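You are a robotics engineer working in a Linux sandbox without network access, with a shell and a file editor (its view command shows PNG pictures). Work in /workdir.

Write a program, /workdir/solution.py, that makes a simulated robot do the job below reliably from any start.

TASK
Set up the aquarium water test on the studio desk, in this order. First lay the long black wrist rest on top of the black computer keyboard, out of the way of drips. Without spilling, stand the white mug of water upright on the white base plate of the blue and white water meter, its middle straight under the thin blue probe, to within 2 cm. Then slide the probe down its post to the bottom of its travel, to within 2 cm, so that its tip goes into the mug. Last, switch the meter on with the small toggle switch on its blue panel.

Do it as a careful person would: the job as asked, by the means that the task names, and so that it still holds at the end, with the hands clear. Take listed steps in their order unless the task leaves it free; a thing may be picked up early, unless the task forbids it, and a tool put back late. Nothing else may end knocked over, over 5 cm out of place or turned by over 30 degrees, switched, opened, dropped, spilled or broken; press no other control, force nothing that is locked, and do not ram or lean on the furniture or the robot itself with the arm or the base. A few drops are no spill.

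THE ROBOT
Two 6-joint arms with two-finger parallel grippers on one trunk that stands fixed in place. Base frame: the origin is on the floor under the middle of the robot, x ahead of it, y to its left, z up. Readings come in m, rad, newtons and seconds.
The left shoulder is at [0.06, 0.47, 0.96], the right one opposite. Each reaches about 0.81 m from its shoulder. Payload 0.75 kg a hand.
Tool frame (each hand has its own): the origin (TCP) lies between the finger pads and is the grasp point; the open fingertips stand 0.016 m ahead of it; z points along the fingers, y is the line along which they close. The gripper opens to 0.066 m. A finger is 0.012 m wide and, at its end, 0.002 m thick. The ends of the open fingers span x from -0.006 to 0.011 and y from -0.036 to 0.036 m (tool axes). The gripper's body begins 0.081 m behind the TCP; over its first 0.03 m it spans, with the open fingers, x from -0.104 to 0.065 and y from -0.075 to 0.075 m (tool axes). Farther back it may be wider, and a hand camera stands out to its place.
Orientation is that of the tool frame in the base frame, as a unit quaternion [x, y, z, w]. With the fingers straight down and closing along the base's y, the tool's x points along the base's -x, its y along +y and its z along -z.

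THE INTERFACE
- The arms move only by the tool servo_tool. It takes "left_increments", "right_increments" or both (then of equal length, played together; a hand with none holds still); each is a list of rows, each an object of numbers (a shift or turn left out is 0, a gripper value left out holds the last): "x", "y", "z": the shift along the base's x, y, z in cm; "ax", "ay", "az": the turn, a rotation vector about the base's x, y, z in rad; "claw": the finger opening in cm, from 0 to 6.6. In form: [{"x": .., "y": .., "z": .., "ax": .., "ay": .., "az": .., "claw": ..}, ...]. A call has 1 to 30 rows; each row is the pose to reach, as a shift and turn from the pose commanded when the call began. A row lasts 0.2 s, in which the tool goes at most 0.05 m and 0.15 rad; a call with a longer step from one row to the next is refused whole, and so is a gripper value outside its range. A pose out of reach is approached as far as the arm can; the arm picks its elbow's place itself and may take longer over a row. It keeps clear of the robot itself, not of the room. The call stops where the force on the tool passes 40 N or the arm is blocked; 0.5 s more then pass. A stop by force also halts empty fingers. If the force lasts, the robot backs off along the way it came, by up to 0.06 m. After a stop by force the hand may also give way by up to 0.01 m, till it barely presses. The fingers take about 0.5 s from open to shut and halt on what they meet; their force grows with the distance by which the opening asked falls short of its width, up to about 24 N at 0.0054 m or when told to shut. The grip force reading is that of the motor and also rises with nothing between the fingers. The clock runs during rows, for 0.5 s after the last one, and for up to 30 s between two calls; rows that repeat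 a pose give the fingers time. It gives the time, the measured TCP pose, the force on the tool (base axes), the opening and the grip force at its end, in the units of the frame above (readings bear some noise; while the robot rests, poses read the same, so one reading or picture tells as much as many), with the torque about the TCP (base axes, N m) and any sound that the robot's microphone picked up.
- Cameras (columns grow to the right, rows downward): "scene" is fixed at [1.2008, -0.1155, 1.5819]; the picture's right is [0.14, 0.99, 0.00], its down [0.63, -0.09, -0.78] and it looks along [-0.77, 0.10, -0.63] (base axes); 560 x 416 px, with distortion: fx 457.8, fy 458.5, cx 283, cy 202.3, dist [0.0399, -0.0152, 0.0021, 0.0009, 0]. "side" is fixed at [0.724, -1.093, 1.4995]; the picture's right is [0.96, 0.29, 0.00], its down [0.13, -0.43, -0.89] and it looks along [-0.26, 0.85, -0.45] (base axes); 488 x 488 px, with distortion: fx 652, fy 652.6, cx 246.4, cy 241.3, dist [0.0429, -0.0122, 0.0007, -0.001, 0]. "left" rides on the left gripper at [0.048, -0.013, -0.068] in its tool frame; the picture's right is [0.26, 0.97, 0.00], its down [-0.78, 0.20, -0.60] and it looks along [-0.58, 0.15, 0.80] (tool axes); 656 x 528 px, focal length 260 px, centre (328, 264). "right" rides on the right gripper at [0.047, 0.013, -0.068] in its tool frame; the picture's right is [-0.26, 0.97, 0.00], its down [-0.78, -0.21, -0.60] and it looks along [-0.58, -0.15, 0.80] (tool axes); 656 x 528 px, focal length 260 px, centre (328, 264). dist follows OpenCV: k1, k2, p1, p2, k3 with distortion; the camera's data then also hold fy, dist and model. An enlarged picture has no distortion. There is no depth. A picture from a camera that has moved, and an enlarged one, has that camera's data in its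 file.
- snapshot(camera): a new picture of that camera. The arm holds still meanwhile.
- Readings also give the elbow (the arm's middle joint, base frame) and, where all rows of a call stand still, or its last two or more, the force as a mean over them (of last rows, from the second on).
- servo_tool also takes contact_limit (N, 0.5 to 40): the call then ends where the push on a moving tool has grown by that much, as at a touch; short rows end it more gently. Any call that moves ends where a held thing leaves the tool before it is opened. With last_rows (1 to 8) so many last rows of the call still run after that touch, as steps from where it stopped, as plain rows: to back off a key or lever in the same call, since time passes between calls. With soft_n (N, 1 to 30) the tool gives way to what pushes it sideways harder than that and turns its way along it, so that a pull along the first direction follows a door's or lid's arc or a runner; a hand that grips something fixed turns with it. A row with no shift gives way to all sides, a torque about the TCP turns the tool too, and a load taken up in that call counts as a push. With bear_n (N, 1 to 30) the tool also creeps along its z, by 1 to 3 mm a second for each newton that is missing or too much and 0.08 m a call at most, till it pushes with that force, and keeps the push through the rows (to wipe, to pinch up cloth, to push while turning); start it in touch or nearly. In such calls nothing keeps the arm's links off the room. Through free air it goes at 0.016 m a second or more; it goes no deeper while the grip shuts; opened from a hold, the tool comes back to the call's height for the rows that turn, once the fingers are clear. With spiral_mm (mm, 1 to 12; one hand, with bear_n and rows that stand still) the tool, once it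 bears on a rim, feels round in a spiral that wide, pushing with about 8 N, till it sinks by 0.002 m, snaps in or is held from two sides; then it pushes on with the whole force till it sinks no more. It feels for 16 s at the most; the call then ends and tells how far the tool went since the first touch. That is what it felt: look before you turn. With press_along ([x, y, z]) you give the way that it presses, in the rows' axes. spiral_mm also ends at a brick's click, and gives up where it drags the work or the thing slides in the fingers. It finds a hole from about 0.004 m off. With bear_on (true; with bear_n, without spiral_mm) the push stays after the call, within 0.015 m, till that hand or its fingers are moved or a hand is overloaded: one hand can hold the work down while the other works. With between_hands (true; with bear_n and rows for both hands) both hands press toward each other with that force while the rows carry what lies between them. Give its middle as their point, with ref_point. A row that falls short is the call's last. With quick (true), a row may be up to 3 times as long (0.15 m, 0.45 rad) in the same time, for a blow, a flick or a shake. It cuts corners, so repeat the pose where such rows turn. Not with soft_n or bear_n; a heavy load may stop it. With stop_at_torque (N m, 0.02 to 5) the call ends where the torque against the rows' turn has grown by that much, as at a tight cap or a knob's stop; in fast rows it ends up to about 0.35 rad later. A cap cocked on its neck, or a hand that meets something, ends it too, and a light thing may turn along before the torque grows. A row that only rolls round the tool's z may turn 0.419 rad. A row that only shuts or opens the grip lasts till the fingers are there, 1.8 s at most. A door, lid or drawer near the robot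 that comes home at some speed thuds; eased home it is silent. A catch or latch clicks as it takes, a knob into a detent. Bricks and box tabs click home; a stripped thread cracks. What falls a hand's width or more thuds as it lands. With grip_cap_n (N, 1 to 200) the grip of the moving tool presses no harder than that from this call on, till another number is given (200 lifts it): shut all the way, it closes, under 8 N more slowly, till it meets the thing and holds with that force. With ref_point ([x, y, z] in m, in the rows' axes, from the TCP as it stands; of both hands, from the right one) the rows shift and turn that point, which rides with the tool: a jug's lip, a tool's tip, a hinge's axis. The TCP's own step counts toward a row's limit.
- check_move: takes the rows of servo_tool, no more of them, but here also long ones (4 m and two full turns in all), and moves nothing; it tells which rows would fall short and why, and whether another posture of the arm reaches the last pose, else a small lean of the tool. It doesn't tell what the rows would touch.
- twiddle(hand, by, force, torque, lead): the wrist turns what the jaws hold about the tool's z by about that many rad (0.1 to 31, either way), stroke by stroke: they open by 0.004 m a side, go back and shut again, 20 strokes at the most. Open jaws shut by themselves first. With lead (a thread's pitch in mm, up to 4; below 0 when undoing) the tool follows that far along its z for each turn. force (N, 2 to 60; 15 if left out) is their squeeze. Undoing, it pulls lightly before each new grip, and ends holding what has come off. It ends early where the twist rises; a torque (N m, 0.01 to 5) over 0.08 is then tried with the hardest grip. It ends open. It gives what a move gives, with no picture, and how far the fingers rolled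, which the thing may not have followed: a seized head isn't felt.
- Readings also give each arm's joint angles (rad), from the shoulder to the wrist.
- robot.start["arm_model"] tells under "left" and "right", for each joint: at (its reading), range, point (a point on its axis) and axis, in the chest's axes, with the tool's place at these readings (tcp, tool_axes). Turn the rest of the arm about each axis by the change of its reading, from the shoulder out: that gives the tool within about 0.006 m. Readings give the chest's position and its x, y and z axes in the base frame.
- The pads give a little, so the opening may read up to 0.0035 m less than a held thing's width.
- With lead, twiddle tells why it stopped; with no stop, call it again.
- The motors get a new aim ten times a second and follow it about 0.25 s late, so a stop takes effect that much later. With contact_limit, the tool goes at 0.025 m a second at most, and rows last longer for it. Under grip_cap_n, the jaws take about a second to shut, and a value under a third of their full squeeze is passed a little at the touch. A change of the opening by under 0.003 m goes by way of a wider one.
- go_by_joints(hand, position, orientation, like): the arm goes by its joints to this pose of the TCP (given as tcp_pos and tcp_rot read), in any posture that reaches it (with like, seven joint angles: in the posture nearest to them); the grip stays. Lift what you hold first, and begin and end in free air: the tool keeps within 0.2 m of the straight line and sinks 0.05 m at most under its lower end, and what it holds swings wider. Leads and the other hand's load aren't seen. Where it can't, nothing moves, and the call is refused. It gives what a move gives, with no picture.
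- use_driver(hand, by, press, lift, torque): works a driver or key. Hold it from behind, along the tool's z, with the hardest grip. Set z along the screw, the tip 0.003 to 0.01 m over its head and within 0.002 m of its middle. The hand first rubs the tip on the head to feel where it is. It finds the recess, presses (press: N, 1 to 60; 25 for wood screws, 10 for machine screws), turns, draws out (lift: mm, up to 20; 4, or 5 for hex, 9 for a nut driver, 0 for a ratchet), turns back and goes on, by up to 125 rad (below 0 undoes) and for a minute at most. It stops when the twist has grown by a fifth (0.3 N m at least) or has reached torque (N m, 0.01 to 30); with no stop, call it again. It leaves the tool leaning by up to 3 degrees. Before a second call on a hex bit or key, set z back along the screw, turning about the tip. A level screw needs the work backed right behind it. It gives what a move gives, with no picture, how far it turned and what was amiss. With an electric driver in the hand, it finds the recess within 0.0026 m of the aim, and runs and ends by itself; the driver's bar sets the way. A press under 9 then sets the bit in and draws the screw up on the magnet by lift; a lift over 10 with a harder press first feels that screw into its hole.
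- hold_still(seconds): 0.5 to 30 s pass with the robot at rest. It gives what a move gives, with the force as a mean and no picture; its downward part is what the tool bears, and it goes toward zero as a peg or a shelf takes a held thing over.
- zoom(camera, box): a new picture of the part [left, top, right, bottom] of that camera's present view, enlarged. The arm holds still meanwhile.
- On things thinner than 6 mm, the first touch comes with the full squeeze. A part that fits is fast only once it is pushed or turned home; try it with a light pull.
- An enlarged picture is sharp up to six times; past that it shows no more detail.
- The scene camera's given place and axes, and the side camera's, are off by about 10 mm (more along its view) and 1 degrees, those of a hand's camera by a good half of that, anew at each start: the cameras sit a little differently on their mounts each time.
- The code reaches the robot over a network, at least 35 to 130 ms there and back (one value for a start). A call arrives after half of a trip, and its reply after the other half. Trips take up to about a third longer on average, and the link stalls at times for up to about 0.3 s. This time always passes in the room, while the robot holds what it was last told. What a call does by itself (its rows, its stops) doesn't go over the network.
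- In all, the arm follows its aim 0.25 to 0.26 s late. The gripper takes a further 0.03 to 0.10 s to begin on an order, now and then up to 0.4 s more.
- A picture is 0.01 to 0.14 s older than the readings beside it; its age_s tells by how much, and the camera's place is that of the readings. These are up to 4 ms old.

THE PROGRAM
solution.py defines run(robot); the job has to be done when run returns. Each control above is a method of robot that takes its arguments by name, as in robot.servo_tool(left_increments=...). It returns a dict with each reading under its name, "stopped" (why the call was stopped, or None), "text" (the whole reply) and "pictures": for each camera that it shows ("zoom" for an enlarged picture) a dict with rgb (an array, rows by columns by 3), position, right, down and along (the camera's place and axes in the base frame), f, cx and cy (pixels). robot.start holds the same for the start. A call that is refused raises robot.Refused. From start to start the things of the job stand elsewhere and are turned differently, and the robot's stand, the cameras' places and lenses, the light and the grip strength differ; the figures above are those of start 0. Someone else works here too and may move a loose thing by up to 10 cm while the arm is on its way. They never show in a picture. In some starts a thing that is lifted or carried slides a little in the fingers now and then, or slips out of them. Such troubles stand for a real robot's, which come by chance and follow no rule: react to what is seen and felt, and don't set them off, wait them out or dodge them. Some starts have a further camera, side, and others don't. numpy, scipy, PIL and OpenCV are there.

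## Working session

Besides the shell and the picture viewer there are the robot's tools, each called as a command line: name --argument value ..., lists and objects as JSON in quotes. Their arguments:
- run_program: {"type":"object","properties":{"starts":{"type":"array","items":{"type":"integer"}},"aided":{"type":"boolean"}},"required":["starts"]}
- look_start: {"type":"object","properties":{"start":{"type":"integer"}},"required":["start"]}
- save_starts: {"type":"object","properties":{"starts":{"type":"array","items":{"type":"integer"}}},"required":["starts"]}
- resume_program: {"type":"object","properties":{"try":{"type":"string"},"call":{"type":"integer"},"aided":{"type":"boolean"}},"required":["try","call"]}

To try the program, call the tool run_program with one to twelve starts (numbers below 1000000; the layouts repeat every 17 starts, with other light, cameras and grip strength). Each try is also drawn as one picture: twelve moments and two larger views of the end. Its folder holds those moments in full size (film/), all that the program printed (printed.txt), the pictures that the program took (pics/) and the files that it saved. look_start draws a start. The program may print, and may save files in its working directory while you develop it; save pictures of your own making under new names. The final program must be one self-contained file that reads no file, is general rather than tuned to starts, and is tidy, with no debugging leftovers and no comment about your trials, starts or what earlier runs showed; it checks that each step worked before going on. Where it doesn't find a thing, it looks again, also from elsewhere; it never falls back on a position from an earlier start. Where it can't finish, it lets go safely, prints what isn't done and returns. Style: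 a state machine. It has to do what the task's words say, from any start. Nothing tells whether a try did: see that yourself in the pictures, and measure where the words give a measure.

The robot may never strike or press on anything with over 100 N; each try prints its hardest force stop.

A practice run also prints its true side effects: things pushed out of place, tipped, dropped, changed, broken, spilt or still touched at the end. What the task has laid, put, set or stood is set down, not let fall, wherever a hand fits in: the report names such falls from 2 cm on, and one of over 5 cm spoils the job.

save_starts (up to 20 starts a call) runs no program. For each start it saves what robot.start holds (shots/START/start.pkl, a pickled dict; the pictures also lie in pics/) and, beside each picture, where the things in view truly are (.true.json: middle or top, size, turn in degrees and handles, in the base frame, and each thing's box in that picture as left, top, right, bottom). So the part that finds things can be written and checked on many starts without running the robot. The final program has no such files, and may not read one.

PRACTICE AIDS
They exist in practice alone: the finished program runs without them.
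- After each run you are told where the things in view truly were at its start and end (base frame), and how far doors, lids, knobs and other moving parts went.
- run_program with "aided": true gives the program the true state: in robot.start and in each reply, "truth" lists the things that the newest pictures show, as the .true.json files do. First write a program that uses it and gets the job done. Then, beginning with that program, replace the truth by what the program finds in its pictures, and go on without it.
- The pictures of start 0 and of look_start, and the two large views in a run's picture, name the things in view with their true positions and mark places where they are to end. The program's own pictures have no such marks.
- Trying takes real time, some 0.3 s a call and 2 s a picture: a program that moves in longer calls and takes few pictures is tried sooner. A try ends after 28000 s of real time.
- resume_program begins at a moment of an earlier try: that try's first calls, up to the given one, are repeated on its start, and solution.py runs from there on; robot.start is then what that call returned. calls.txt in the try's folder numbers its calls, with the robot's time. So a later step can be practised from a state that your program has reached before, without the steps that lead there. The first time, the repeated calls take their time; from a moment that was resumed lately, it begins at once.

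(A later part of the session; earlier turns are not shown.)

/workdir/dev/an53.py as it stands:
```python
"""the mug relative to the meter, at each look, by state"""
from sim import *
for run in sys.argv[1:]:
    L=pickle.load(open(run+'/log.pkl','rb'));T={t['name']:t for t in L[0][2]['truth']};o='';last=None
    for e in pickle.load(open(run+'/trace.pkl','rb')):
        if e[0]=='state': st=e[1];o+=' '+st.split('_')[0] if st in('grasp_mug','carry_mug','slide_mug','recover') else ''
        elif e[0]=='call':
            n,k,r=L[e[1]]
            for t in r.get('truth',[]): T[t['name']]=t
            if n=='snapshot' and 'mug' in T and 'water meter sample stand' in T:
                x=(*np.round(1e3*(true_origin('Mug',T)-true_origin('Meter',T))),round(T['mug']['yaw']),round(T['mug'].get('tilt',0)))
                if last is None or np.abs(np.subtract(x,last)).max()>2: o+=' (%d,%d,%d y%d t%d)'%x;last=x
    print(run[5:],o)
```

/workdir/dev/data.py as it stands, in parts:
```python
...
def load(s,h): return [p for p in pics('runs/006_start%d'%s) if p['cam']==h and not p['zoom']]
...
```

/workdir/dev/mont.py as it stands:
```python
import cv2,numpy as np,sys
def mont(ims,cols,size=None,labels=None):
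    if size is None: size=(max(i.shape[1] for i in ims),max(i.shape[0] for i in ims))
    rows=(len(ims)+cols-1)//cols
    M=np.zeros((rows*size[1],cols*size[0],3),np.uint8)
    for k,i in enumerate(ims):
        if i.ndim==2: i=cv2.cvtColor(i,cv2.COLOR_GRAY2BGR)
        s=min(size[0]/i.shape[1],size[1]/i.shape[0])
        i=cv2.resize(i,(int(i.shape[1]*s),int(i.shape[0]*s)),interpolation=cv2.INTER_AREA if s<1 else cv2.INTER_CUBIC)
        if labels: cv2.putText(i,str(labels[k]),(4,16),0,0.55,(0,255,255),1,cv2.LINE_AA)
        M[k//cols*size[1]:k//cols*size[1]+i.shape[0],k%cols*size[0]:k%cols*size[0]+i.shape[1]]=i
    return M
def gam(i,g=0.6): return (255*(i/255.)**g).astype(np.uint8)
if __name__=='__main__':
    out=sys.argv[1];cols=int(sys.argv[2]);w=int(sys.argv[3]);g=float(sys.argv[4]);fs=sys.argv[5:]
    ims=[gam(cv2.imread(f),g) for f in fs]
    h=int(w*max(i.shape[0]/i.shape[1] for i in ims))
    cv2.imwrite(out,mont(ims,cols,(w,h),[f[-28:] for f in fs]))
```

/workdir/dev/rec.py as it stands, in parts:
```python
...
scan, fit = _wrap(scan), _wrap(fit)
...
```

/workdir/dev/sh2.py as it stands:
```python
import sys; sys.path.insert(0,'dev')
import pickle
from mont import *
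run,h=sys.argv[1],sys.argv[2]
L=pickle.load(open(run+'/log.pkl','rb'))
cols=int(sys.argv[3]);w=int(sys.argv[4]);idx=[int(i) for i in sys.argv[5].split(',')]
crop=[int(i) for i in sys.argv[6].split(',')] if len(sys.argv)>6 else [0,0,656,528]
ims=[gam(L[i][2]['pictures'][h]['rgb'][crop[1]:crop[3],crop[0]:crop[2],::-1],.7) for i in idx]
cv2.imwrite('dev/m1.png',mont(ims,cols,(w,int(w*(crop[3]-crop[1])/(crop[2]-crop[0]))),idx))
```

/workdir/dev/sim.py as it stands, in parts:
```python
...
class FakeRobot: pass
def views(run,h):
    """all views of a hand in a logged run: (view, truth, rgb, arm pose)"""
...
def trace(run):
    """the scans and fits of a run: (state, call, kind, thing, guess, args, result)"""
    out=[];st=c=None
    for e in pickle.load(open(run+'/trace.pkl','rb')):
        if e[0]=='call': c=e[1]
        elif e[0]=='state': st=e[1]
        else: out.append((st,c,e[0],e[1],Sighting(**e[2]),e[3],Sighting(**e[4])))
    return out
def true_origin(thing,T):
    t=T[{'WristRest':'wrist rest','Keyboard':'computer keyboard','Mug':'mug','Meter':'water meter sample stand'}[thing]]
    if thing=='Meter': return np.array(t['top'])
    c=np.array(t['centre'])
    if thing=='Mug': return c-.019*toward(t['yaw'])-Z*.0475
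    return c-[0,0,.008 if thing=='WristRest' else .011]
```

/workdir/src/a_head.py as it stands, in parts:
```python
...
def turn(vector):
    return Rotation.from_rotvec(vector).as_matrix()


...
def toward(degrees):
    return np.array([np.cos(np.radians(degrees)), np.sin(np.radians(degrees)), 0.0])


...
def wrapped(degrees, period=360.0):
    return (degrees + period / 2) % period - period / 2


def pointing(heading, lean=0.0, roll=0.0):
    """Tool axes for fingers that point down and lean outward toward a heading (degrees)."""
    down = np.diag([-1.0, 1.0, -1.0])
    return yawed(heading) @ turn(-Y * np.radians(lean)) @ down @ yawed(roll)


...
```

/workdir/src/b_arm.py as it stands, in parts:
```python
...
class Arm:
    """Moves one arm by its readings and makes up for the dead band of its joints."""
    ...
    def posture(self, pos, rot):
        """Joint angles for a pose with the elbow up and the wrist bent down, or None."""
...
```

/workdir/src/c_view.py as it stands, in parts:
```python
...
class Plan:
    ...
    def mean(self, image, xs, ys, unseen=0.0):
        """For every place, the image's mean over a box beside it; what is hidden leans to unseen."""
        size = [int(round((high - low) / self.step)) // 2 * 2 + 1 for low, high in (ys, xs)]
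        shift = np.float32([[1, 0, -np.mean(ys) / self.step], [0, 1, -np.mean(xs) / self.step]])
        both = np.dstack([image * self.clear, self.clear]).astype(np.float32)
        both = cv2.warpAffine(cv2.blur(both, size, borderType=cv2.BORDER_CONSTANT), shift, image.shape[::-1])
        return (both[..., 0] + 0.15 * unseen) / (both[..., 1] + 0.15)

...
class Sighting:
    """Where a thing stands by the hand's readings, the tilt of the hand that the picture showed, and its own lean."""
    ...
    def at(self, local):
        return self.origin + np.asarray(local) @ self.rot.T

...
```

run_program --starts '[18,24,31,37,40,118]' --aided true

```text
start 18: the program ran to its end; ended at 120 s after 75 calls; force stops 0; side effects: none; picture: runs/018_start18/film.png
truly, at the start (base frame, m): wrist rest middle [0.43, 0.35, 0.798], turned -93.0 degrees; computer keyboard middle [0.575, 0.372, 0.801], turned -89.0 degrees; mug middle [0.376, -0.199, 0.837], turned -90.0 degrees; water meter sample stand top [0.52, -0.196, 0.802], turned -90.0 degrees; water meter probe middle [0.548, -0.196, 1.03], slid to 0.0011 (shut 0.0, open 0.103); water meter power switch middle [0.5, -0.286, 0.854], turned to -0.0 degrees (shut 0.0, open 50.0); water meter read button middle [0.505, -0.333, 0.845], slid to -0.0 (shut 0.0, open 0.002); computer keyboard space bar key middle [0.519, 0.446, 0.806], slid to -0.0 (shut 0.0, open 0.002); stage piano c sharp two key middle [0.327, 0.47, 0.736], turned to -0.0 degrees (shut 0.0, open 3.0); stage piano d sharp two key middle [0.327, 0.442, 0.736], turned to -0.0 degrees (shut 0.0, open 3.0); stage piano a sharp one key middle [0.327, 0.512, 0.736], turned to -0.0 degrees (shut 0.0, open 3.0); stage piano c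 sharp six key middle [0.327, -0.191, 0.736], turned to -0.0 degrees (shut 0.0, open 3.0); stage piano d sharp six key middle [0.327, -0.219, 0.736], turned to -0.0 degrees (shut 0.0, open 3.0); stage piano f sharp two key middle [0.327, 0.4, 0.736], turned to -0.0 degrees (shut 0.0, open 3.0); stage piano g sharp one key middle [0.327, 0.538, 0.736], turned to -0.0 degrees (shut 0.0, open 3.0); stage piano d two key middle [0.292, 0.456, 0.728], turned to -0.0 degrees (shut 0.0, open 3.0)
truly, at the end (base frame, m): wrist rest middle [0.43, 0.35, 0.798], turned -93.0 degrees; computer keyboard middle [0.575, 0.372, 0.801], turned -89.0 degrees; mug middle [0.513, -0.197, 0.849], turned -160.0 degrees; water meter sample stand top [0.52, -0.196, 0.802], turned -90.0 degrees; water meter probe middle [0.548, -0.196, 1.03], slid to 0.0013 (shut 0.0, open 0.103); water meter power switch middle [0.5, -0.286, 0.854], turned to -0.0 degrees (shut 0.0, open 50.0); water meter read button middle [0.505, -0.333, 0.845], slid to -0.0 (shut 0.0, open 0.002); water meter middle [0.535, -0.251, 0.931], turned -90.0 degrees; computer mouse middle [0.55, 0.005, 0.811], turned -98.0 degrees; workstation b five key middle [0.728, -0.12, 0.854], turned to -0.0 degrees (shut 0.0, open 3.0); workstation c six key middle [0.729, -0.139, 0.854], turned to -0.0 degrees (shut 0.0, open 3.0); workstation d six key middle [0.729, -0.164, 0.854], turned to -0.0 degrees (shut 0.0, open 3.0); workstation a five key middle [0.727, -0.094, 0.854], turned to -0.0 degrees (shut 0.0, open 3.0); workstation e six key middle [0.729, -0.19, 0.854], turned to -0.0 degrees (shut 0.0, open 3.0); workstation g five key middle [0.727, -0.07, 0.854], turned to -0.0 degrees (shut 0.0, open 3.0); workstation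 f six key middle [0.728, -0.209, 0.854], turned to -0.0 degrees (shut 0.0, open 3.0)
truly, parts that move: water meter probe slides from 0 (shut) to 103 (open) mm: 1.1 at the start, 1.1 to 1.3 on the way, 1.3 at the end; water meter power switch turns from 0 (shut) to 50 (open) degrees: -0 at the start, -0 to -0 on the way, -0 at the end; water meter read button slides from 0 (shut) to 2 (open) mm: -0 at the start, -0 to -0 on the way, -0 at the end; computer keyboard space bar key slides from 0 (shut) to 2 (open) mm: -0 at the start, -0 to -0 on the way, -0 at the end; stage piano c sharp two key turns from 0 (shut) to 3 (open) degrees: -0 at the start, -0 to -0 on the way, -0 at the end; stage piano d sharp two key turns from 0 (shut) to 3 (open) degrees: -0 at the start, -0 to -0 on the way, -0 at the end; stage piano a sharp one key turns from 0 (shut) to 3 (open) degrees: -0 at the start, -0 to -0 on the way, -0 at the end; stage piano c sharp six key turns from 0 (shut) to 3 (open) degrees: -0 at the start, -0 to -0 on the way, -0 at the end
drop at 0.3
lost
width 0.0001
carry_mug: dropped

start 24: the program ran to its end; ended at 144 s after 88 calls; force stops 0; side effects: none; picture: runs/018_start24/film.png
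truly, at the start (base frame, m): wrist rest middle [0.451, 0.251, 0.798], turned -81.0 degrees; computer keyboard middle [0.625, 0.272, 0.801], turned -89.0 degrees; mug middle [0.423, -0.211, 0.837], turned -90.0 degrees; water meter sample stand top [0.57, -0.296, 0.802], turned -90.0 degrees; water meter probe middle [0.598, -0.296, 1.03], slid to 0.0011 (shut 0.0, open 0.103); water meter power switch middle [0.55, -0.386, 0.854], turned to -0.0 degrees (shut 0.0, open 50.0); stage piano f sharp one key middle [0.377, 0.465, 0.736], turned to -0.0 degrees (shut 0.0, open 3.0); stage piano g sharp one key middle [0.377, 0.438, 0.736], turned to -0.0 degrees (shut 0.0, open 3.0); stage piano d sharp one key middle [0.377, 0.507, 0.736], turned to -0.0 degrees (shut 0.0, open 3.0); stage piano f one key middle [0.34, 0.476, 0.728], turned to -0.0 degrees (shut 0.0, open 3.0); stage piano g one key middle [0.339, 0.451, 0.728], turned to -0.0 degrees (shut 0.0, open 3.0); stage piano e one key middle [0.341, 0.495, 0.728], turned to -0.0 degrees (shut 0.0, open 3.0); stage piano a sharp one key middle [0.377, 0.412, 0.736], turned to -0.0 degrees (shut 0.0, open 3.0); stage piano a one key middle [0.339, 0.426, 0.728], turned to -0.0 degrees (shut 0.0, open 3.0); stage piano c sharp one key middle [0.377, 0.535, 0.736], turned to -0.0 degrees (shut 0.0, open 3.0); stage piano d one key middle [0.342, 0.521, 0.728], turned to -0.0 degrees (shut 0.0, open 3.0)
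truly, at the end (base frame, m): wrist rest middle [0.451, 0.251, 0.798], turned -81.0 degrees; computer keyboard middle [0.625, 0.272, 0.801], turned -89.0 degrees; mug middle [0.573, -0.3, 0.849], turned -144.0 degrees; water meter sample stand top [0.57, -0.296, 0.802], turned -90.0 degrees; water meter probe middle [0.598, -0.296, 1.03], slid to 0.0015 (shut 0.0, open 0.103); water meter power switch middle [0.55, -0.386, 0.854], turned to -0.0 degrees (shut 0.0, open 50.0); water meter read button middle [0.555, -0.433, 0.845], slid to -0.0 (shut 0.0, open 0.002); computer mouse middle [0.6, -0.095, 0.811], turned -98.0 degrees; water meter middle [0.585, -0.351, 0.931], turned -90.0 degrees; stage piano g sharp five key middle [0.377, -0.222, 0.736], turned to -0.0 degrees (shut 0.0, open 3.0); stage piano a sharp five key middle [0.377, -0.249, 0.736], turned to -0.0 degrees (shut 0.0, open 3.0); stage piano f sharp five key middle [0.377, -0.196, 0.736], turned to -0.0 degrees (shut 0.0, open 3.0); stage piano c sharp six key middle [0.377, -0.291, 0.736], turned to -0.0 degrees (shut 0.0, open 3.0); stage piano d sharp five key middle [0.377, -0.154, 0.736], turned to -0.0 degrees (shut 0.0, open 3.0); stage piano d sharp six key middle [0.377, -0.319, 0.736], turned to -0.0 degrees (shut 0.0, open 3.0); stage piano c sharp five key middle [0.377, -0.126, 0.736], turned to -0.0 degrees (shut 0.0, open 3.0)
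truly, parts that move: water meter probe slides from 0 (shut) to 103 (open) mm: 1.1 at the start, 1.1 to 1.5 on the way, 1.5 at the end; water meter power switch turns from 0 (shut) to 50 (open) degrees: -0 at the start, -0 to -0 on the way, -0 at the end; stage piano f sharp one key turns from 0 (shut) to 3 (open) degrees: -0 at the start, -0 to -0 on the way, -0 at the end; stage piano g sharp one key turns from 0 (shut) to 3 (open) degrees: -0 at the start, -0 to -0 on the way, -0 at the end; stage piano d sharp one key turns from 0 (shut) to 3 (open) degrees: -0 at the start, -0 to -0 on the way, -0 at the end; stage piano f one key turns from 0 (shut) to 3 (open) degrees: -0 at the start, -0 to -0 on the way, -0 at the end; stage piano g one key turns from 0 (shut) to 3 (open) degrees: -0 at the start, -0 to -0 on the way, -0 at the end; stage piano e one key turns from 0 (shut) to 3 (open) degrees: -0 at the start, -0 to -0 on the way, -0 at the end
drop at 0.48
lost
width 0.0001
carry_mug: dropped

start 31: the program ran to its end; ended at 120 s after 75 calls; force stops 0; side effects: none; picture: runs/018_start31/film.png
truly, at the start (base frame, m): wrist rest middle [0.406, 0.217, 0.798], turned 88.0 degrees; computer keyboard middle [0.551, 0.246, 0.801], turned 94.0 degrees; mug middle [0.389, -0.244, 0.837], turned -90.0 degrees; water meter sample stand top [0.52, -0.296, 0.802], turned -90.0 degrees; water meter probe middle [0.548, -0.296, 1.03], slid to 0.0011 (shut 0.0, open 0.103); water meter power switch middle [0.499, -0.386, 0.854], turned to -0.0 degrees (shut 0.0, open 50.0); water meter read button middle [0.505, -0.433, 0.845], slid to -0.0 (shut 0.0, open 0.002); water meter middle [0.535, -0.351, 0.931], turned -90.0 degrees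; stage piano f sharp one key middle [0.327, 0.465, 0.736], turned to -0.0 degrees (shut 0.0, open 3.0); stage piano g sharp one key middle [0.327, 0.438, 0.736], turned to -0.0 degrees (shut 0.0, open 3.0); stage piano d sharp one key middle [0.327, 0.507, 0.736], turned to -0.0 degrees (shut 0.0, open 3.0); stage piano f sharp six key middle [0.327, -0.361, 0.736], turned to -0.0 degrees (shut 0.0, open 3.0); stage piano g sharp six key middle [0.327, -0.388, 0.736], turned to -0.0 degrees (shut 0.0, open 3.0); stage piano a sharp one key middle [0.327, 0.412, 0.736], turned to -0.0 degrees (shut 0.0, open 3.0); stage piano d sharp six key middle [0.327, -0.319, 0.736], turned to -0.0 degrees (shut 0.0, open 3.0); stage piano c sharp one key middle [0.327, 0.535, 0.736], turned to -0.0 degrees (shut 0.0, open 3.0)
truly, at the end (base frame, m): wrist rest middle [0.406, 0.217, 0.798], turned 88.0 degrees; computer keyboard middle [0.551, 0.246, 0.801], turned 94.0 degrees; mug middle [0.511, -0.299, 0.849], turned -160.0 degrees; water meter sample stand top [0.52, -0.296, 0.802], turned -90.0 degrees; water meter probe middle [0.548, -0.296, 1.03], slid to 0.0013 (shut 0.0, open 0.103); water meter power switch middle [0.499, -0.386, 0.854], turned to -0.0 degrees (shut 0.0, open 50.0); water meter read button middle [0.505, -0.433, 0.845], slid to -0.0 (shut 0.0, open 0.002); water meter middle [0.535, -0.351, 0.931], turned -90.0 degrees; computer mouse middle [0.55, -0.095, 0.811], turned -98.0 degrees; workstation b five key middle [0.728, -0.22, 0.854], turned to -0.0 degrees (shut 0.0, open 3.0); workstation c six key middle [0.729, -0.239, 0.854], turned to -0.0 degrees (shut 0.0, open 3.0); workstation d six key middle [0.729, -0.264, 0.854], turned to -0.0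 degrees (shut 0.0, open 3.0); workstation a five key middle [0.727, -0.195, 0.854], turned to -0.0 degrees (shut 0.0, open 3.0); workstation e six key middle [0.729, -0.29, 0.854], turned to -0.0 degrees (shut 0.0, open 3.0); stage piano a sharp five key middle [0.327, -0.249, 0.736], turned to -0.0 degrees (shut 0.0, open 3.0); stage piano g sharp five key middle [0.327, -0.223, 0.736], turned to -0.0 degrees (shut 0.0, open 3.0)
truly, parts that move: water meter probe slides from 0 (shut) to 103 (open) mm: 1.1 at the start, 1.1 to 1.3 on the way, 1.3 at the end; water meter power switch turns from 0 (shut) to 50 (open) degrees: -0 at the start, -0 to -0 on the way, -0 at the end; water meter read button slides from 0 (shut) to 2 (open) mm: -0 at the start, -0 to -0 on the way, -0 at the end; stage piano f sharp one key turns from 0 (shut) to 3 (open) degrees: -0 at the start, -0 to -0 on the way, -0 at the end; stage piano g sharp one key turns from 0 (shut) to 3 (open) degrees: -0 at the start, -0 to -0 on the way, -0 at the end; stage piano d sharp one key turns from 0 (shut) to 3 (open) degrees: -0 at the start, -0 to -0 on the way, -0 at the end; stage piano f sharp six key turns from 0 (shut) to 3 (open) degrees: -0 at the start, -0 to -0 on the way, -0 at the end; stage piano g sharp six key turns from 0 (shut) to 3 (open) degrees: -0 at the start, -0 to -0 on the way, -0 at the end
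drop at 0.49
lost
width 0.0001
carry_mug: dropped

start 37: the program ran to its end; ended at 129 s after 75 calls; force stops 0; side effects: none; picture: runs/018_start37/film.png
truly, at the start (base frame, m): wrist rest middle [0.427, 0.393, 0.798], turned 96.0 degrees; computer keyboard middle [0.575, 0.372, 0.801], turned -89.0 degrees; mug middle [0.381, -0.006, 0.837], turned -90.0 degrees; water meter sample stand top [0.52, -0.196, 0.802], turned -90.0 degrees; water meter probe middle [0.548, -0.196, 1.03], slid to 0.0011 (shut 0.0, open 0.103); water meter power switch middle [0.499, -0.286, 0.854], turned to -0.0 degrees (shut 0.0, open 50.0); water meter read button middle [0.505, -0.333, 0.845], slid to -0.0 (shut 0.0, open 0.002); stage piano c sharp six key middle [0.327, -0.191, 0.736], turned to -0.0 degrees (shut 0.0, open 3.0); stage piano a sharp five key middle [0.327, -0.149, 0.736], turned to -0.0 degrees (shut 0.0, open 3.0); stage piano d sharp six key middle [0.327, -0.219, 0.736], turned to -0.0 degrees (shut 0.0, open 3.0); stage piano d sharp four key middle [0.327, 0.111, 0.736], turned to -0.0 degrees (shut 0.0, open 3.0); stage piano f sharp four key middle [0.327, 0.069, 0.736], turned to -0.0 degrees (shut 0.0, open 3.0); stage piano g sharp five key middle [0.327, -0.123, 0.736], turned to -0.0 degrees (shut 0.0, open 3.0); water meter middle [0.535, -0.251, 0.931], turned -90.0 degrees; stage piano c sharp four key middle [0.327, 0.139, 0.736], turned to -0.0 degrees (shut 0.0, open 3.0); stage piano g sharp four key middle [0.327, 0.043, 0.736], turned to -0.0 degrees (shut 0.0, open 3.0)
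truly, at the end (base frame, m): wrist rest middle [0.427, 0.393, 0.798], turned 96.0 degrees; computer keyboard middle [0.575, 0.372, 0.801], turned -89.0 degrees; mug middle [0.511, -0.198, 0.849], turned -163.0 degrees; water meter sample stand top [0.52, -0.196, 0.802], turned -90.0 degrees; water meter probe middle [0.548, -0.196, 1.03], slid to 0.0014 (shut 0.0, open 0.103); water meter power switch middle [0.499, -0.286, 0.854], turned to -0.0 degrees (shut 0.0, open 50.0); water meter read button middle [0.505, -0.333, 0.845], slid to -0.0 (shut 0.0, open 0.002); water meter middle [0.535, -0.251, 0.931], turned -90.0 degrees; computer mouse middle [0.55, 0.005, 0.811], turned -98.0 degrees; workstation b five key middle [0.728, -0.12, 0.854], turned to -0.0 degrees (shut 0.0, open 3.0); workstation c six key middle [0.729, -0.139, 0.854], turned to -0.0 degrees (shut 0.0, open 3.0); workstation d six key middle [0.729, -0.164, 0.854], turned to -0.0 degrees (shut 0.0, open 3.0); workstation a five key middle [0.727, -0.095, 0.854], turned to -0.0 degrees (shut 0.0, open 3.0); workstation e six key middle [0.729, -0.19, 0.854], turned to -0.0 degrees (shut 0.0, open 3.0); workstation f six key middle [0.728, -0.209, 0.854], turned to -0.0 degrees (shut 0.0, open 3.0); workstation g five key middle [0.727, -0.07, 0.854], turned to -0.0 degrees (shut 0.0, open 3.0)
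truly, parts that move: water meter probe slides from 0 (shut) to 103 (open) mm: 1.1 at the start, 1.1 to 1.4 on the way, 1.4 at the end; water meter power switch turns from 0 (shut) to 50 (open) degrees: -0 at the start, -0 to -0 on the way, -0 at the end; water meter read button slides from 0 (shut) to 2 (open) mm: -0 at the start, -0 to -0 on the way, -0 at the end; stage piano c sharp six key turns from 0 (shut) to 3 (open) degrees: -0 at the start, -0 to -0 on the way, -0 at the end; stage piano a sharp five key turns from 0 (shut) to 3 (open) degrees: -0 at the start, -0 to -0 on the way, -0 at the end; stage piano d sharp six key turns from 0 (shut) to 3 (open) degrees: -0 at the start, -0 to -0 on the way, -0 at the end; stage piano d sharp four key turns from 0 (shut) to 3 (open) degrees: -0 at the start, -0 to -0 on the way, -0 at the end; stage piano f sharp four key turns from 0 (shut) to 3 (open) degrees: -0 at the start, -0 to -0 on the way, -0 at the end
drop at 0.54
lost
width 0.0
carry_mug: dropped

start 40: the program ran to its end; ended at 120 s after 73 calls; force stops 0; side effects: none; picture: runs/018_start40/film.png
truly, at the start (base frame, m): wrist rest middle [0.356, 0.399, 0.798], turned 95.0 degrees; computer keyboard middle [0.536, 0.406, 0.801], turned 87.0 degrees; mug middle [0.395, -0.159, 0.837], turned -90.0 degrees; water meter sample stand top [0.52, -0.246, 0.802], turned -90.0 degrees; water meter probe middle [0.548, -0.246, 1.03], slid to 0.0011 (shut 0.0, open 0.103); water meter power switch middle [0.5, -0.336, 0.854], turned to -0.0 degrees (shut 0.0, open 50.0); water meter read button middle [0.505, -0.383, 0.845], slid to -0.0 (shut 0.0, open 0.002); stage piano a sharp one key middle [0.327, 0.462, 0.736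], turned to -0.0 degrees (shut 0.0, open 3.0); stage piano g sharp one key middle [0.327, 0.488, 0.736], turned to -0.0 degrees (shut 0.0, open 3.0); stage piano f sharp one key middle [0.327, 0.515, 0.736], turned to -0.0 degrees (shut 0.0, open 3.0); stage piano c sharp two key middle [0.327, 0.42, 0.736], turned to -0.0 degrees (shut 0.0, open 3.0); stage piano g sharp five key middle [0.327, -0.172, 0.736], turned to -0.0 degrees (shut 0.0, open 3.0); stage piano a sharp five key middle [0.327, -0.199, 0.736], turned to -0.0 degrees (shut 0.0, open 3.0); stage piano f sharp five key middle [0.327, -0.146, 0.736], turned to -0.0 degrees (shut 0.0, open 3.0); stage piano a one key middle [0.289, 0.476, 0.728], turned to -0.0 degrees (shut 0.0, open 3.0); stage piano d sharp two key middle [0.327, 0.392, 0.736], turned to -0.0 degrees (shut 0.0, open 3.0)
truly, at the end (base frame, m): wrist rest middle [0.356, 0.399, 0.798], turned 95.0 degrees; computer keyboard middle [0.536, 0.406, 0.801], turned 87.0 degrees; mug middle [0.509, -0.251, 0.849], turned -157.0 degrees; water meter sample stand top [0.52, -0.246, 0.802], turned -90.0 degrees; water meter probe middle [0.548, -0.246, 1.03], slid to 0.0013 (shut 0.0, open 0.103); water meter power switch middle [0.5, -0.336, 0.854], turned to -0.0 degrees (shut 0.0, open 50.0); water meter read button middle [0.505, -0.383, 0.845], slid to -0.0 (shut 0.0, open 0.002); water meter middle [0.535, -0.301, 0.931], turned -90.0 degrees; computer mouse middle [0.55, -0.045, 0.811], turned -98.0 degrees; workstation b five key middle [0.728, -0.17, 0.854], turned to -0.0 degrees (shut 0.0, open 3.0); workstation c six key middle [0.729, -0.189, 0.854], turned to -0.0 degrees (shut 0.0, open 3.0); workstation d six key middle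 [0.729, -0.214, 0.854], turned to -0.0 degrees (shut 0.0, open 3.0); workstation a five key middle [0.727, -0.144, 0.854], turned to -0.0 degrees (shut 0.0, open 3.0); stage piano a sharp five key middle [0.327, -0.199, 0.736], turned to -0.0 degrees (shut 0.0, open 3.0); stage piano g sharp five key middle [0.327, -0.172, 0.736], turned to -0.0 degrees (shut 0.0, open 3.0); workstation e six key middle [0.729, -0.24, 0.854], turned to -0.0 degrees (shut 0.0, open 3.0)
truly, parts that move: water meter probe slides from 0 (shut) to 103 (open) mm: 1.1 at the start, 1.1 to 1.3 on the way, 1.3 at the end; water meter power switch turns from 0 (shut) to 50 (open) degrees: -0 at the start, -0 to -0 on the way, -0 at the end; water meter read button slides from 0 (shut) to 2 (open) mm: -0 at the start, -0 to -0 on the way, -0 at the end; stage piano a sharp one key turns from 0 (shut) to 3 (open) degrees: -0 at the start, -0 to -0 on the way, -0 at the end; stage piano g sharp one key turns from 0 (shut) to 3 (open) degrees: -0 at the start, -0 to -0 on the way, -0 at the end; stage piano f sharp one key turns from 0 (shut) to 3 (open) degrees: -0 at the start, -0 to -0 on the way, -0 at the end; stage piano c sharp two key turns from 0 (shut) to 3 (open) degrees: -0 at the start, -0 to -0 on the way, -0 at the end; stage piano g sharp five key turns from 0 (shut) to 3 (open) degrees: -0 at the start, -0 to -0 on the way, -0 at the end
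drop at 0.71
lost
width 0.0
carry_mug: dropped

start 118: the program ran to its end; ended at 118 s after 74 calls; force stops 0; side effects: none; picture: runs/018_start118/film.png
truly, at the start (base frame, m): wrist rest middle [0.385, 0.423, 0.798], turned -107.0 degrees; computer keyboard middle [0.575, 0.322, 0.801], turned -89.0 degrees; mug middle [0.381, -0.026, 0.837], turned -90.0 degrees; water meter sample stand top [0.52, -0.246, 0.802], turned -90.0 degrees; water meter probe middle [0.548, -0.246, 1.03], slid to 0.0011 (shut 0.0, open 0.103); water meter power switch middle [0.5, -0.336, 0.854], turned to -0.0 degrees (shut 0.0, open 50.0); computer keyboard space bar key middle [0.519, 0.396, 0.806], slid to -0.0 (shut 0.0, open 0.002); water meter read button middle [0.505, -0.383, 0.845], slid to -0.0 (shut 0.0, open 0.002); stage piano a sharp one key middle [0.327, 0.462, 0.736], turned to -0.0 degrees (shut 0.0, open 3.0); stage piano g sharp one key middle [0.327, 0.488, 0.736], turned to -0.0 degrees (shut 0.0, open 3.0); computer keyboard z key middle [0.539, 0.504, 0.806], slid to -0.0 (shut 0.0, open 0.002); stage piano f sharp one key middle [0.327, 0.515, 0.736], turned to -0.0 degrees (shut 0.0, open 3.0); stage piano c sharp two key middle [0.327, 0.42, 0.736], turned to -0.0 degrees (shut 0.0, open 3.0); stage piano g sharp five key middle [0.327, -0.172, 0.736], turned to -0.0 degrees (shut 0.0, open 3.0); stage piano a sharp five key middle [0.327, -0.199, 0.736], turned to -0.0 degrees (shut 0.0, open 3.0); stage piano f sharp five key middle [0.327, -0.146, 0.736], turned to -0.0 degrees (shut 0.0, open 3.0)
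truly, at the end (base frame, m): wrist rest middle [0.385, 0.423, 0.798], turned -107.0 degrees; computer keyboard middle [0.575, 0.322, 0.801], turned -89.0 degrees; mug middle [0.512, -0.247, 0.849], turned -157.0 degrees; water meter sample stand top [0.52, -0.246, 0.802], turned -90.0 degrees; water meter probe middle [0.548, -0.246, 1.03], slid to 0.0013 (shut 0.0, open 0.103); water meter power switch middle [0.5, -0.336, 0.854], turned to -0.0 degrees (shut 0.0, open 50.0); water meter read button middle [0.505, -0.383, 0.845], slid to -0.0 (shut 0.0, open 0.002); water meter middle [0.535, -0.301, 0.931], turned -90.0 degrees; computer mouse middle [0.55, -0.045, 0.811], turned -98.0 degrees; workstation b five key middle [0.728, -0.17, 0.854], turned to -0.0 degrees (shut 0.0, open 3.0); workstation c six key middle [0.729, -0.189, 0.854], turned to -0.0 degrees (shut 0.0, open 3.0); workstation d six key middle [0.729, -0.214, 0.854], turned to -0.0 degrees (shut 0.0, open 3.0); workstation a five key middle [0.727, -0.144, 0.854], turned to -0.0 degrees (shut 0.0, open 3.0); stage piano a sharp five key middle [0.327, -0.199, 0.736], turned to -0.0 degrees (shut 0.0, open 3.0); workstation e six key middle [0.729, -0.24, 0.854], turned to -0.0 degrees (shut 0.0, open 3.0); stage piano g sharp five key middle [0.327, -0.172, 0.736], turned to -0.0 degrees (shut 0.0, open 3.0)
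truly, parts that move: water meter probe slides from 0 (shut) to 103 (open) mm: 1.1 at the start, 1.1 to 1.3 on the way, 1.3 at the end; water meter power switch turns from 0 (shut) to 50 (open) degrees: -0 at the start, -0 to -0 on the way, -0 at the end; computer keyboard space bar key slides from 0 (shut) to 2 (open) mm: -0 at the start, -0 to -0 on the way, -0 at the end; water meter read button slides from 0 (shut) to 2 (open) mm: -0 at the start, -0 to -0 on the way, -0 at the end; stage piano a sharp one key turns from 0 (shut) to 3 (open) degrees: -0 at the start, -0 to -0 on the way, -0 at the end; stage piano g sharp one key turns from 0 (shut) to 3 (open) degrees: -0 at the start, -0 to -0 on the way, -0 at the end; computer keyboard z key slides from 0 (shut) to 2 (open) mm: -0 at the start, -0 to -0 on the way, -0 at the end; stage piano f sharp one key turns from 0 (shut) to 3 (open) degrees: -0 at the start, -0 to -0 on the way, -0 at the end
drop at 0.48
lost
width 0.0
carry_mug: dropped
```

```bash
cd /workdir && python3 dev/an53.py runs/018*
```

```text
018_start118  (-139,239,-13 y-90 t0) grasp (-137,241,-12 y-87 t1) carry (-120,77,18 y-140 t1) recover (-90,79,-11 y175 t14) grasp carry (-117,77,20 y-159 t7) (-33,44,19 y-160 t8) (-26,45,-1 y-154 t0) slide (9,6,-1 y-157 t0)
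018_start18  (-144,16,-13 y-90 t0) grasp carry (-117,72,16 y-140 t4) recover (-95,77,-10 y-163 t13) grasp carry (-115,75,26 y-166 t2) (-39,44,22 y-165 t1) (-39,42,-1 y-165 t0) slide (11,5,-1 y-160 t0)
018_start24  (-147,104,-13 y-90 t0) grasp carry (-117,73,20 y-143 t3) recover (-79,69,-11 y-171 t24) grasp (-79,71,-9 y-166 t22) carry (-114,75,24 y-156 t10) (-27,49,26 y-155 t11) (-22,52,-1 y-148 t0) slide (15,9,-1 y-145 t0) slide (18,7,-1 y-144 t0)
018_start31  (-131,71,-13 y-90 t0) grasp carry (-120,75,13 y-142 t3) recover (-83,60,-10 y-155 t20) grasp carry (-120,78,29 y-163 t2) (-36,39,27 y-162 t2) (-35,39,-1 y-162 t0) slide (9,3,-1 y-160 t0)
018_start37  (-139,209,-13 y-90 t0) grasp (-137,211,-11 y-85 t2) carry (-116,76,17 y-141 t2) recover (-90,69,-11 y165 t15) grasp (-88,71,-10 y168 t14) carry (-117,75,26 y-164 t1) (-38,37,26 y-163 t1) (-36,38,-1 y-163 t0) slide (9,4,-1 y-163 t0)
018_start40  (-125,106,-13 y-90 t0) grasp carry (-114,79,17 y-147 t6) recover (-59,46,-1 y-143 t0) grasp (-56,49,0 y-141 t1) carry (-113,77,27 y-158 t4) (-41,38,24 y-158 t4) (-37,38,-1 y-158 t0) slide (6,2,-1 y-157 t0)
```

```bash
cd /workdir && cat > dev/an54.py <<'EOF'
"""check_mug: measured against true place of the mug on the plate"""
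from sim import *
R=[]
for run in sys.argv[1:]:
    L=pickle.load(open(run+'/log.pkl','rb'));tr=trace(run);o='';T={};at={}
    for i,(n,k,r) in enumerate(L):
        for t in r.get('truth',[]): T[t['name']]=t
        at[i]=dict(T)
    for i,(st,c,k,th,g,a,r) in enumerate(tr):
        if st=='check_mug' and th=='Mug' and k=='fit' and r.score>.4:
            m=max([t[6] for t in tr[i-5:i] if t[3]=='Meter' and t[2]=='fit' and t[1]==c],key=lambda s:s.count);T=at[c]
            true=1e3*(true_origin('Mug',T)-true_origin('Meter',T))[:2];est=1e3*(r.origin-m.origin)[:2]
            hi=L[c][2]['right_tcp_pos'][2]>1.08
            o+=' | %s true %s err %s dyaw %.0f'%('H' if hi else 'L',true.round().astype(int),(est-true).round().astype(int),wrapped(r.yaw-T['mug']['yaw']));R.append((hi,np.hypot(*true)<25,*(est-true)))
    print(run[5:],o)
R=np.array(R)
for h in (0,1):
    for n in (0,1):
        r=R[(R[:,0]==h)&(R[:,1]==n)][:,2:];print('high',h,'near',n,len(r),r.mean(0).round(1),r.std(0).round(1))
EOF
python3 dev/an54.py runs/015* runs/018* | cut -c1-220
```

```text
Traceback (most recent call last):
  File "/workdir/dev/an54.py", line 13, in <module>
    hi=L[c][2]['right_tcp_pos'][2]>1.08
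       ~~~~~~~^^^^^^^^^^^^^^^^^
KeyError: 'right_tcp_pos'
```

```bash
cd /workdir && sed -i "s/hi=L\[c\]\[2\]\['right_tcp_pos'\]\[2\]>1.08/hi=L[c-1][2]['right_tcp_pos'][2]>1.08/" dev/an54.py && python3 dev/an54.py runs/015* runs/018* | cut -c1-220
```

```text
015_start100  | H true [-37  40] err [-1  0] dyaw -8 | L true [8 9] err [0 1] dyaw -10
015_start101  | H true [-27  42] err [-4  0] dyaw -7 | L true [ 9 10] err [-2  1] dyaw -2
015_start102  | H true [-35  39] err [ 0 -1] dyaw -5 | L true [-35  39] err [1 0] dyaw -5 | H true [8 9] err [0 0] dyaw -11
015_start103  | H true [-40  41] err [-3  0] dyaw -1 | L true [-40  41] err [1 0] dyaw -5 | H true [9 9] err [-1  0] dyaw 3
015_start104  | H true [-37  39] err [-2 -1] dyaw -6 | L true [8 8] err [0 1] dyaw -7
015_start105  | H true [-33  38] err [1 0] dyaw -9 | L true [8 4] err [1 0] dyaw -6
015_start106  | H true [-38  46] err [-2 -2] dyaw -1 | L true [ 9 12] err [-1  1] dyaw -3 | H true [10 11] err [-2  0] dyaw -4
015_start107  | H true [-36  43] err [-1 -1] dyaw -10 | L true [9 8] err [0 1] dyaw -14
015_start108  | H true [-39  35] err [2 1] dyaw -9 | L true [-39  35] err [3 1] dyaw -9 | H true [4 6] err [0 0] dyaw -9
015_start109  | H true [-36  46] err [-2 -2] dyaw -2 | L true [10 14] err [-1  0] dyaw -3 | H true [12 10] err [0 1] dyaw -1 | L true [13  9] err [0 1] dyaw -0
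015_start110  | H true [-33  49] err [-3 -2] dyaw -1 | L true [11  8] err [-1  1] dyaw 1
015_start111  | L true [-38  32] err [3 3] dyaw -9 | H true [5 0] err [0 1] dyaw -7 | L true [ 8 -1] err [-1  1] dyaw -7
018_start118  | L true [-26  45] err [-1 -1] dyaw -6 | H true [9 6] err [0 0] dyaw -3
018_start18  | L true [-39  42] err [-1  0] dyaw 3 | H true [11  5] err [-2  1] dyaw -1
018_start24  | L true [-22  52] err [-4 -2] dyaw -11 | H true [15  9] err [-1  1] dyaw -14 | L true [18  7] err [-2  1] dyaw -15
018_start31  | L true [-35  39] err [2 1] dyaw 2 | H true [9 3] err [0 0] dyaw -0
018_start37  | L true [-36  38] err [0 0] dyaw 3 | H true [9 4] err [-1  1] dyaw 3
018_start40  | H true [-59  46] err [1 1] dyaw -5 | L true [-37  38] err [1 1] dyaw -4 | H true [6 2] err [0 0] dyaw -5
high 0 near 0 10 [0.5 0.3] [2.  1.3]
high 0 near 1 11 [-0.7  0.7] [0.9 0.5]
high 1 near 0 12 [-1.2 -0.5] [1.7 1.1]
high 1 near 1 12 [-0.5  0.4] [0.7 0.4]
```

```bash
cd /workdir && cat > dev/an55.py <<'EOF'
"""first close look at the wrist rest with a displaced guess; left reach"""
from sim import *
rng=np.random.default_rng(0);R={0.05:[],0.11:[]}
for run in sorted(glob.glob('runs/015*'))+sorted(glob.glob('runs/011*')):
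    V={v.call:v for v in views(run,'left')};tr=trace(run)
    st,c,k,th,g,a,r=[t for t in tr if t[0]=='grasp_rest' and t[2]=='scan'][0];true=true_origin('WristRest',V[c].truth)
    for d in (0,.06,.1):
        gg=Sighting(g.origin+d*toward(rng.choice([90,-90])+rng.uniform(-40,40)),g.yaw,g.tilt)
        for rad in R:
            s=scan(V[c],WristRest,gg,rad,10);f=fit(V[c],WristRest,s);R[rad].append((d,s.score,f.score,1e3*np.linalg.norm(f.origin-true)))
for rad in R:
    A=np.array(R[rad])
    for d in (0,.06,.1):
        a=A[A[:,0]==d];bad=a[:,3]>15;print(rad,d,'good',(~bad).sum(),'lowest scan',a[~bad,1].min().round(2) if (~bad).any() else 0,'bad but accepted',a[bad&(a[:,2]>.7)][:,1:].round(2).tolist()[:6])
L=pickle.load(open(run+'/log.pkl','rb'));r=FakeRobot();r.start=L[0][2];arm=Arm(r,'left')
for y in (.17,.22,.27,.32,.42,.52):
    o=[]
    for lean in (0,8,16):
        rot=turn(-Y*np.radians(lean))@pointing(90,-10);x=.5
        while (j:=arm.posture(np.array([x,y,.85]),rot)) is not None and j[2]>.45: x+=.005
        o.append(round(x,3))
    print(y,o)
EOF
python3 dev/an55.py
```

```text
0.05 0 good 20 lowest scan 0.15 bad but accepted []
0.05 0.06 good 15 lowest scan 0.17 bad but accepted [[0.23, 0.95, 15.91], [0.13, 0.95, 38.33], [0.16, 0.83, 52.46], [0.16, 0.86, 29.79]]
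0.05 0.1 good 1 lowest scan 0.06 bad but accepted [[0.11, 0.79, 78.82], [0.08, 0.81, 103.38], [0.12, 0.96, 43.1], [0.11, 0.94, 75.67], [0.08, 0.93, 36.66], [0.09, 0.87, 65.13]]
0.11 0 good 20 lowest scan 0.15 bad but accepted []
0.11 0.06 good 20 lowest scan 0.16 bad but accepted []
0.11 0.1 good 20 lowest scan 0.15 bad but accepted []
0.17 [0.595, 0.625, 0.65]
0.22 [0.615, 0.645, 0.67]
0.27 [0.635, 0.66, 0.69]
0.32 [0.645, 0.675, 0.7]
0.42 [0.655, 0.685, 0.71]
0.52 [0.65, 0.68, 0.705]
```

```bash
cd /workdir && cat > dev/an56.py <<'EOF'
"""keyboard scans while the wrist rest is held"""
from sim import *
o=[]
for run in sorted(glob.glob('runs/01[01567]*')):
    if not __import__('os').path.exists(run+'/trace.pkl'): continue
    tr=[t for t in trace(run) if t[0]=='lay_rest']
    for n,a in zip(tr[::2],tr[1::2]):
        o.append((n[6].score,a[6].score,*(1e3*(a[6].origin-a[4].origin)[:2]),a[6].yaw-a[4].yaw))
o=np.array(o);np.set_printoptions(precision=2);print(len(o),'near',np.sort(o[:,0])[[0,len(o)//2,-1]]);print(o[np.argsort(-(o[:,1]-o[:,0]))[:12]])
EOF
python3 dev/an56.py; python3 dev/sh2.py runs/015_start108 left 2 600 19,23
```

```text
32 near [0.06 0.13 0.19]
[[   0.07    0.12   98.93   44.47   16.  ]
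 [   0.07    0.12 -116.63  -27.7    -2.  ]
 [   0.07    0.11 -104.93  -31.02   -6.  ]
 [   0.06    0.1   -34.88  -46.35   14.  ]
 [   0.07    0.11 -113.2   -31.66   10.  ]
 [   0.06    0.1   101.55  -63.79  -12.  ]
 [   0.09    0.12 -119.21   -5.34  -16.  ]
 [   0.16    0.18    3.49  113.02    2.  ]
 [   0.17    0.19   11.87   46.01   -2.  ]
 [   0.1     0.12  -38.6    84.38   -4.  ]
 [   0.1     0.12  -37.98    1.65   -6.  ]
 [   0.16    0.17   -6.3   118.9     0.  ]]
```

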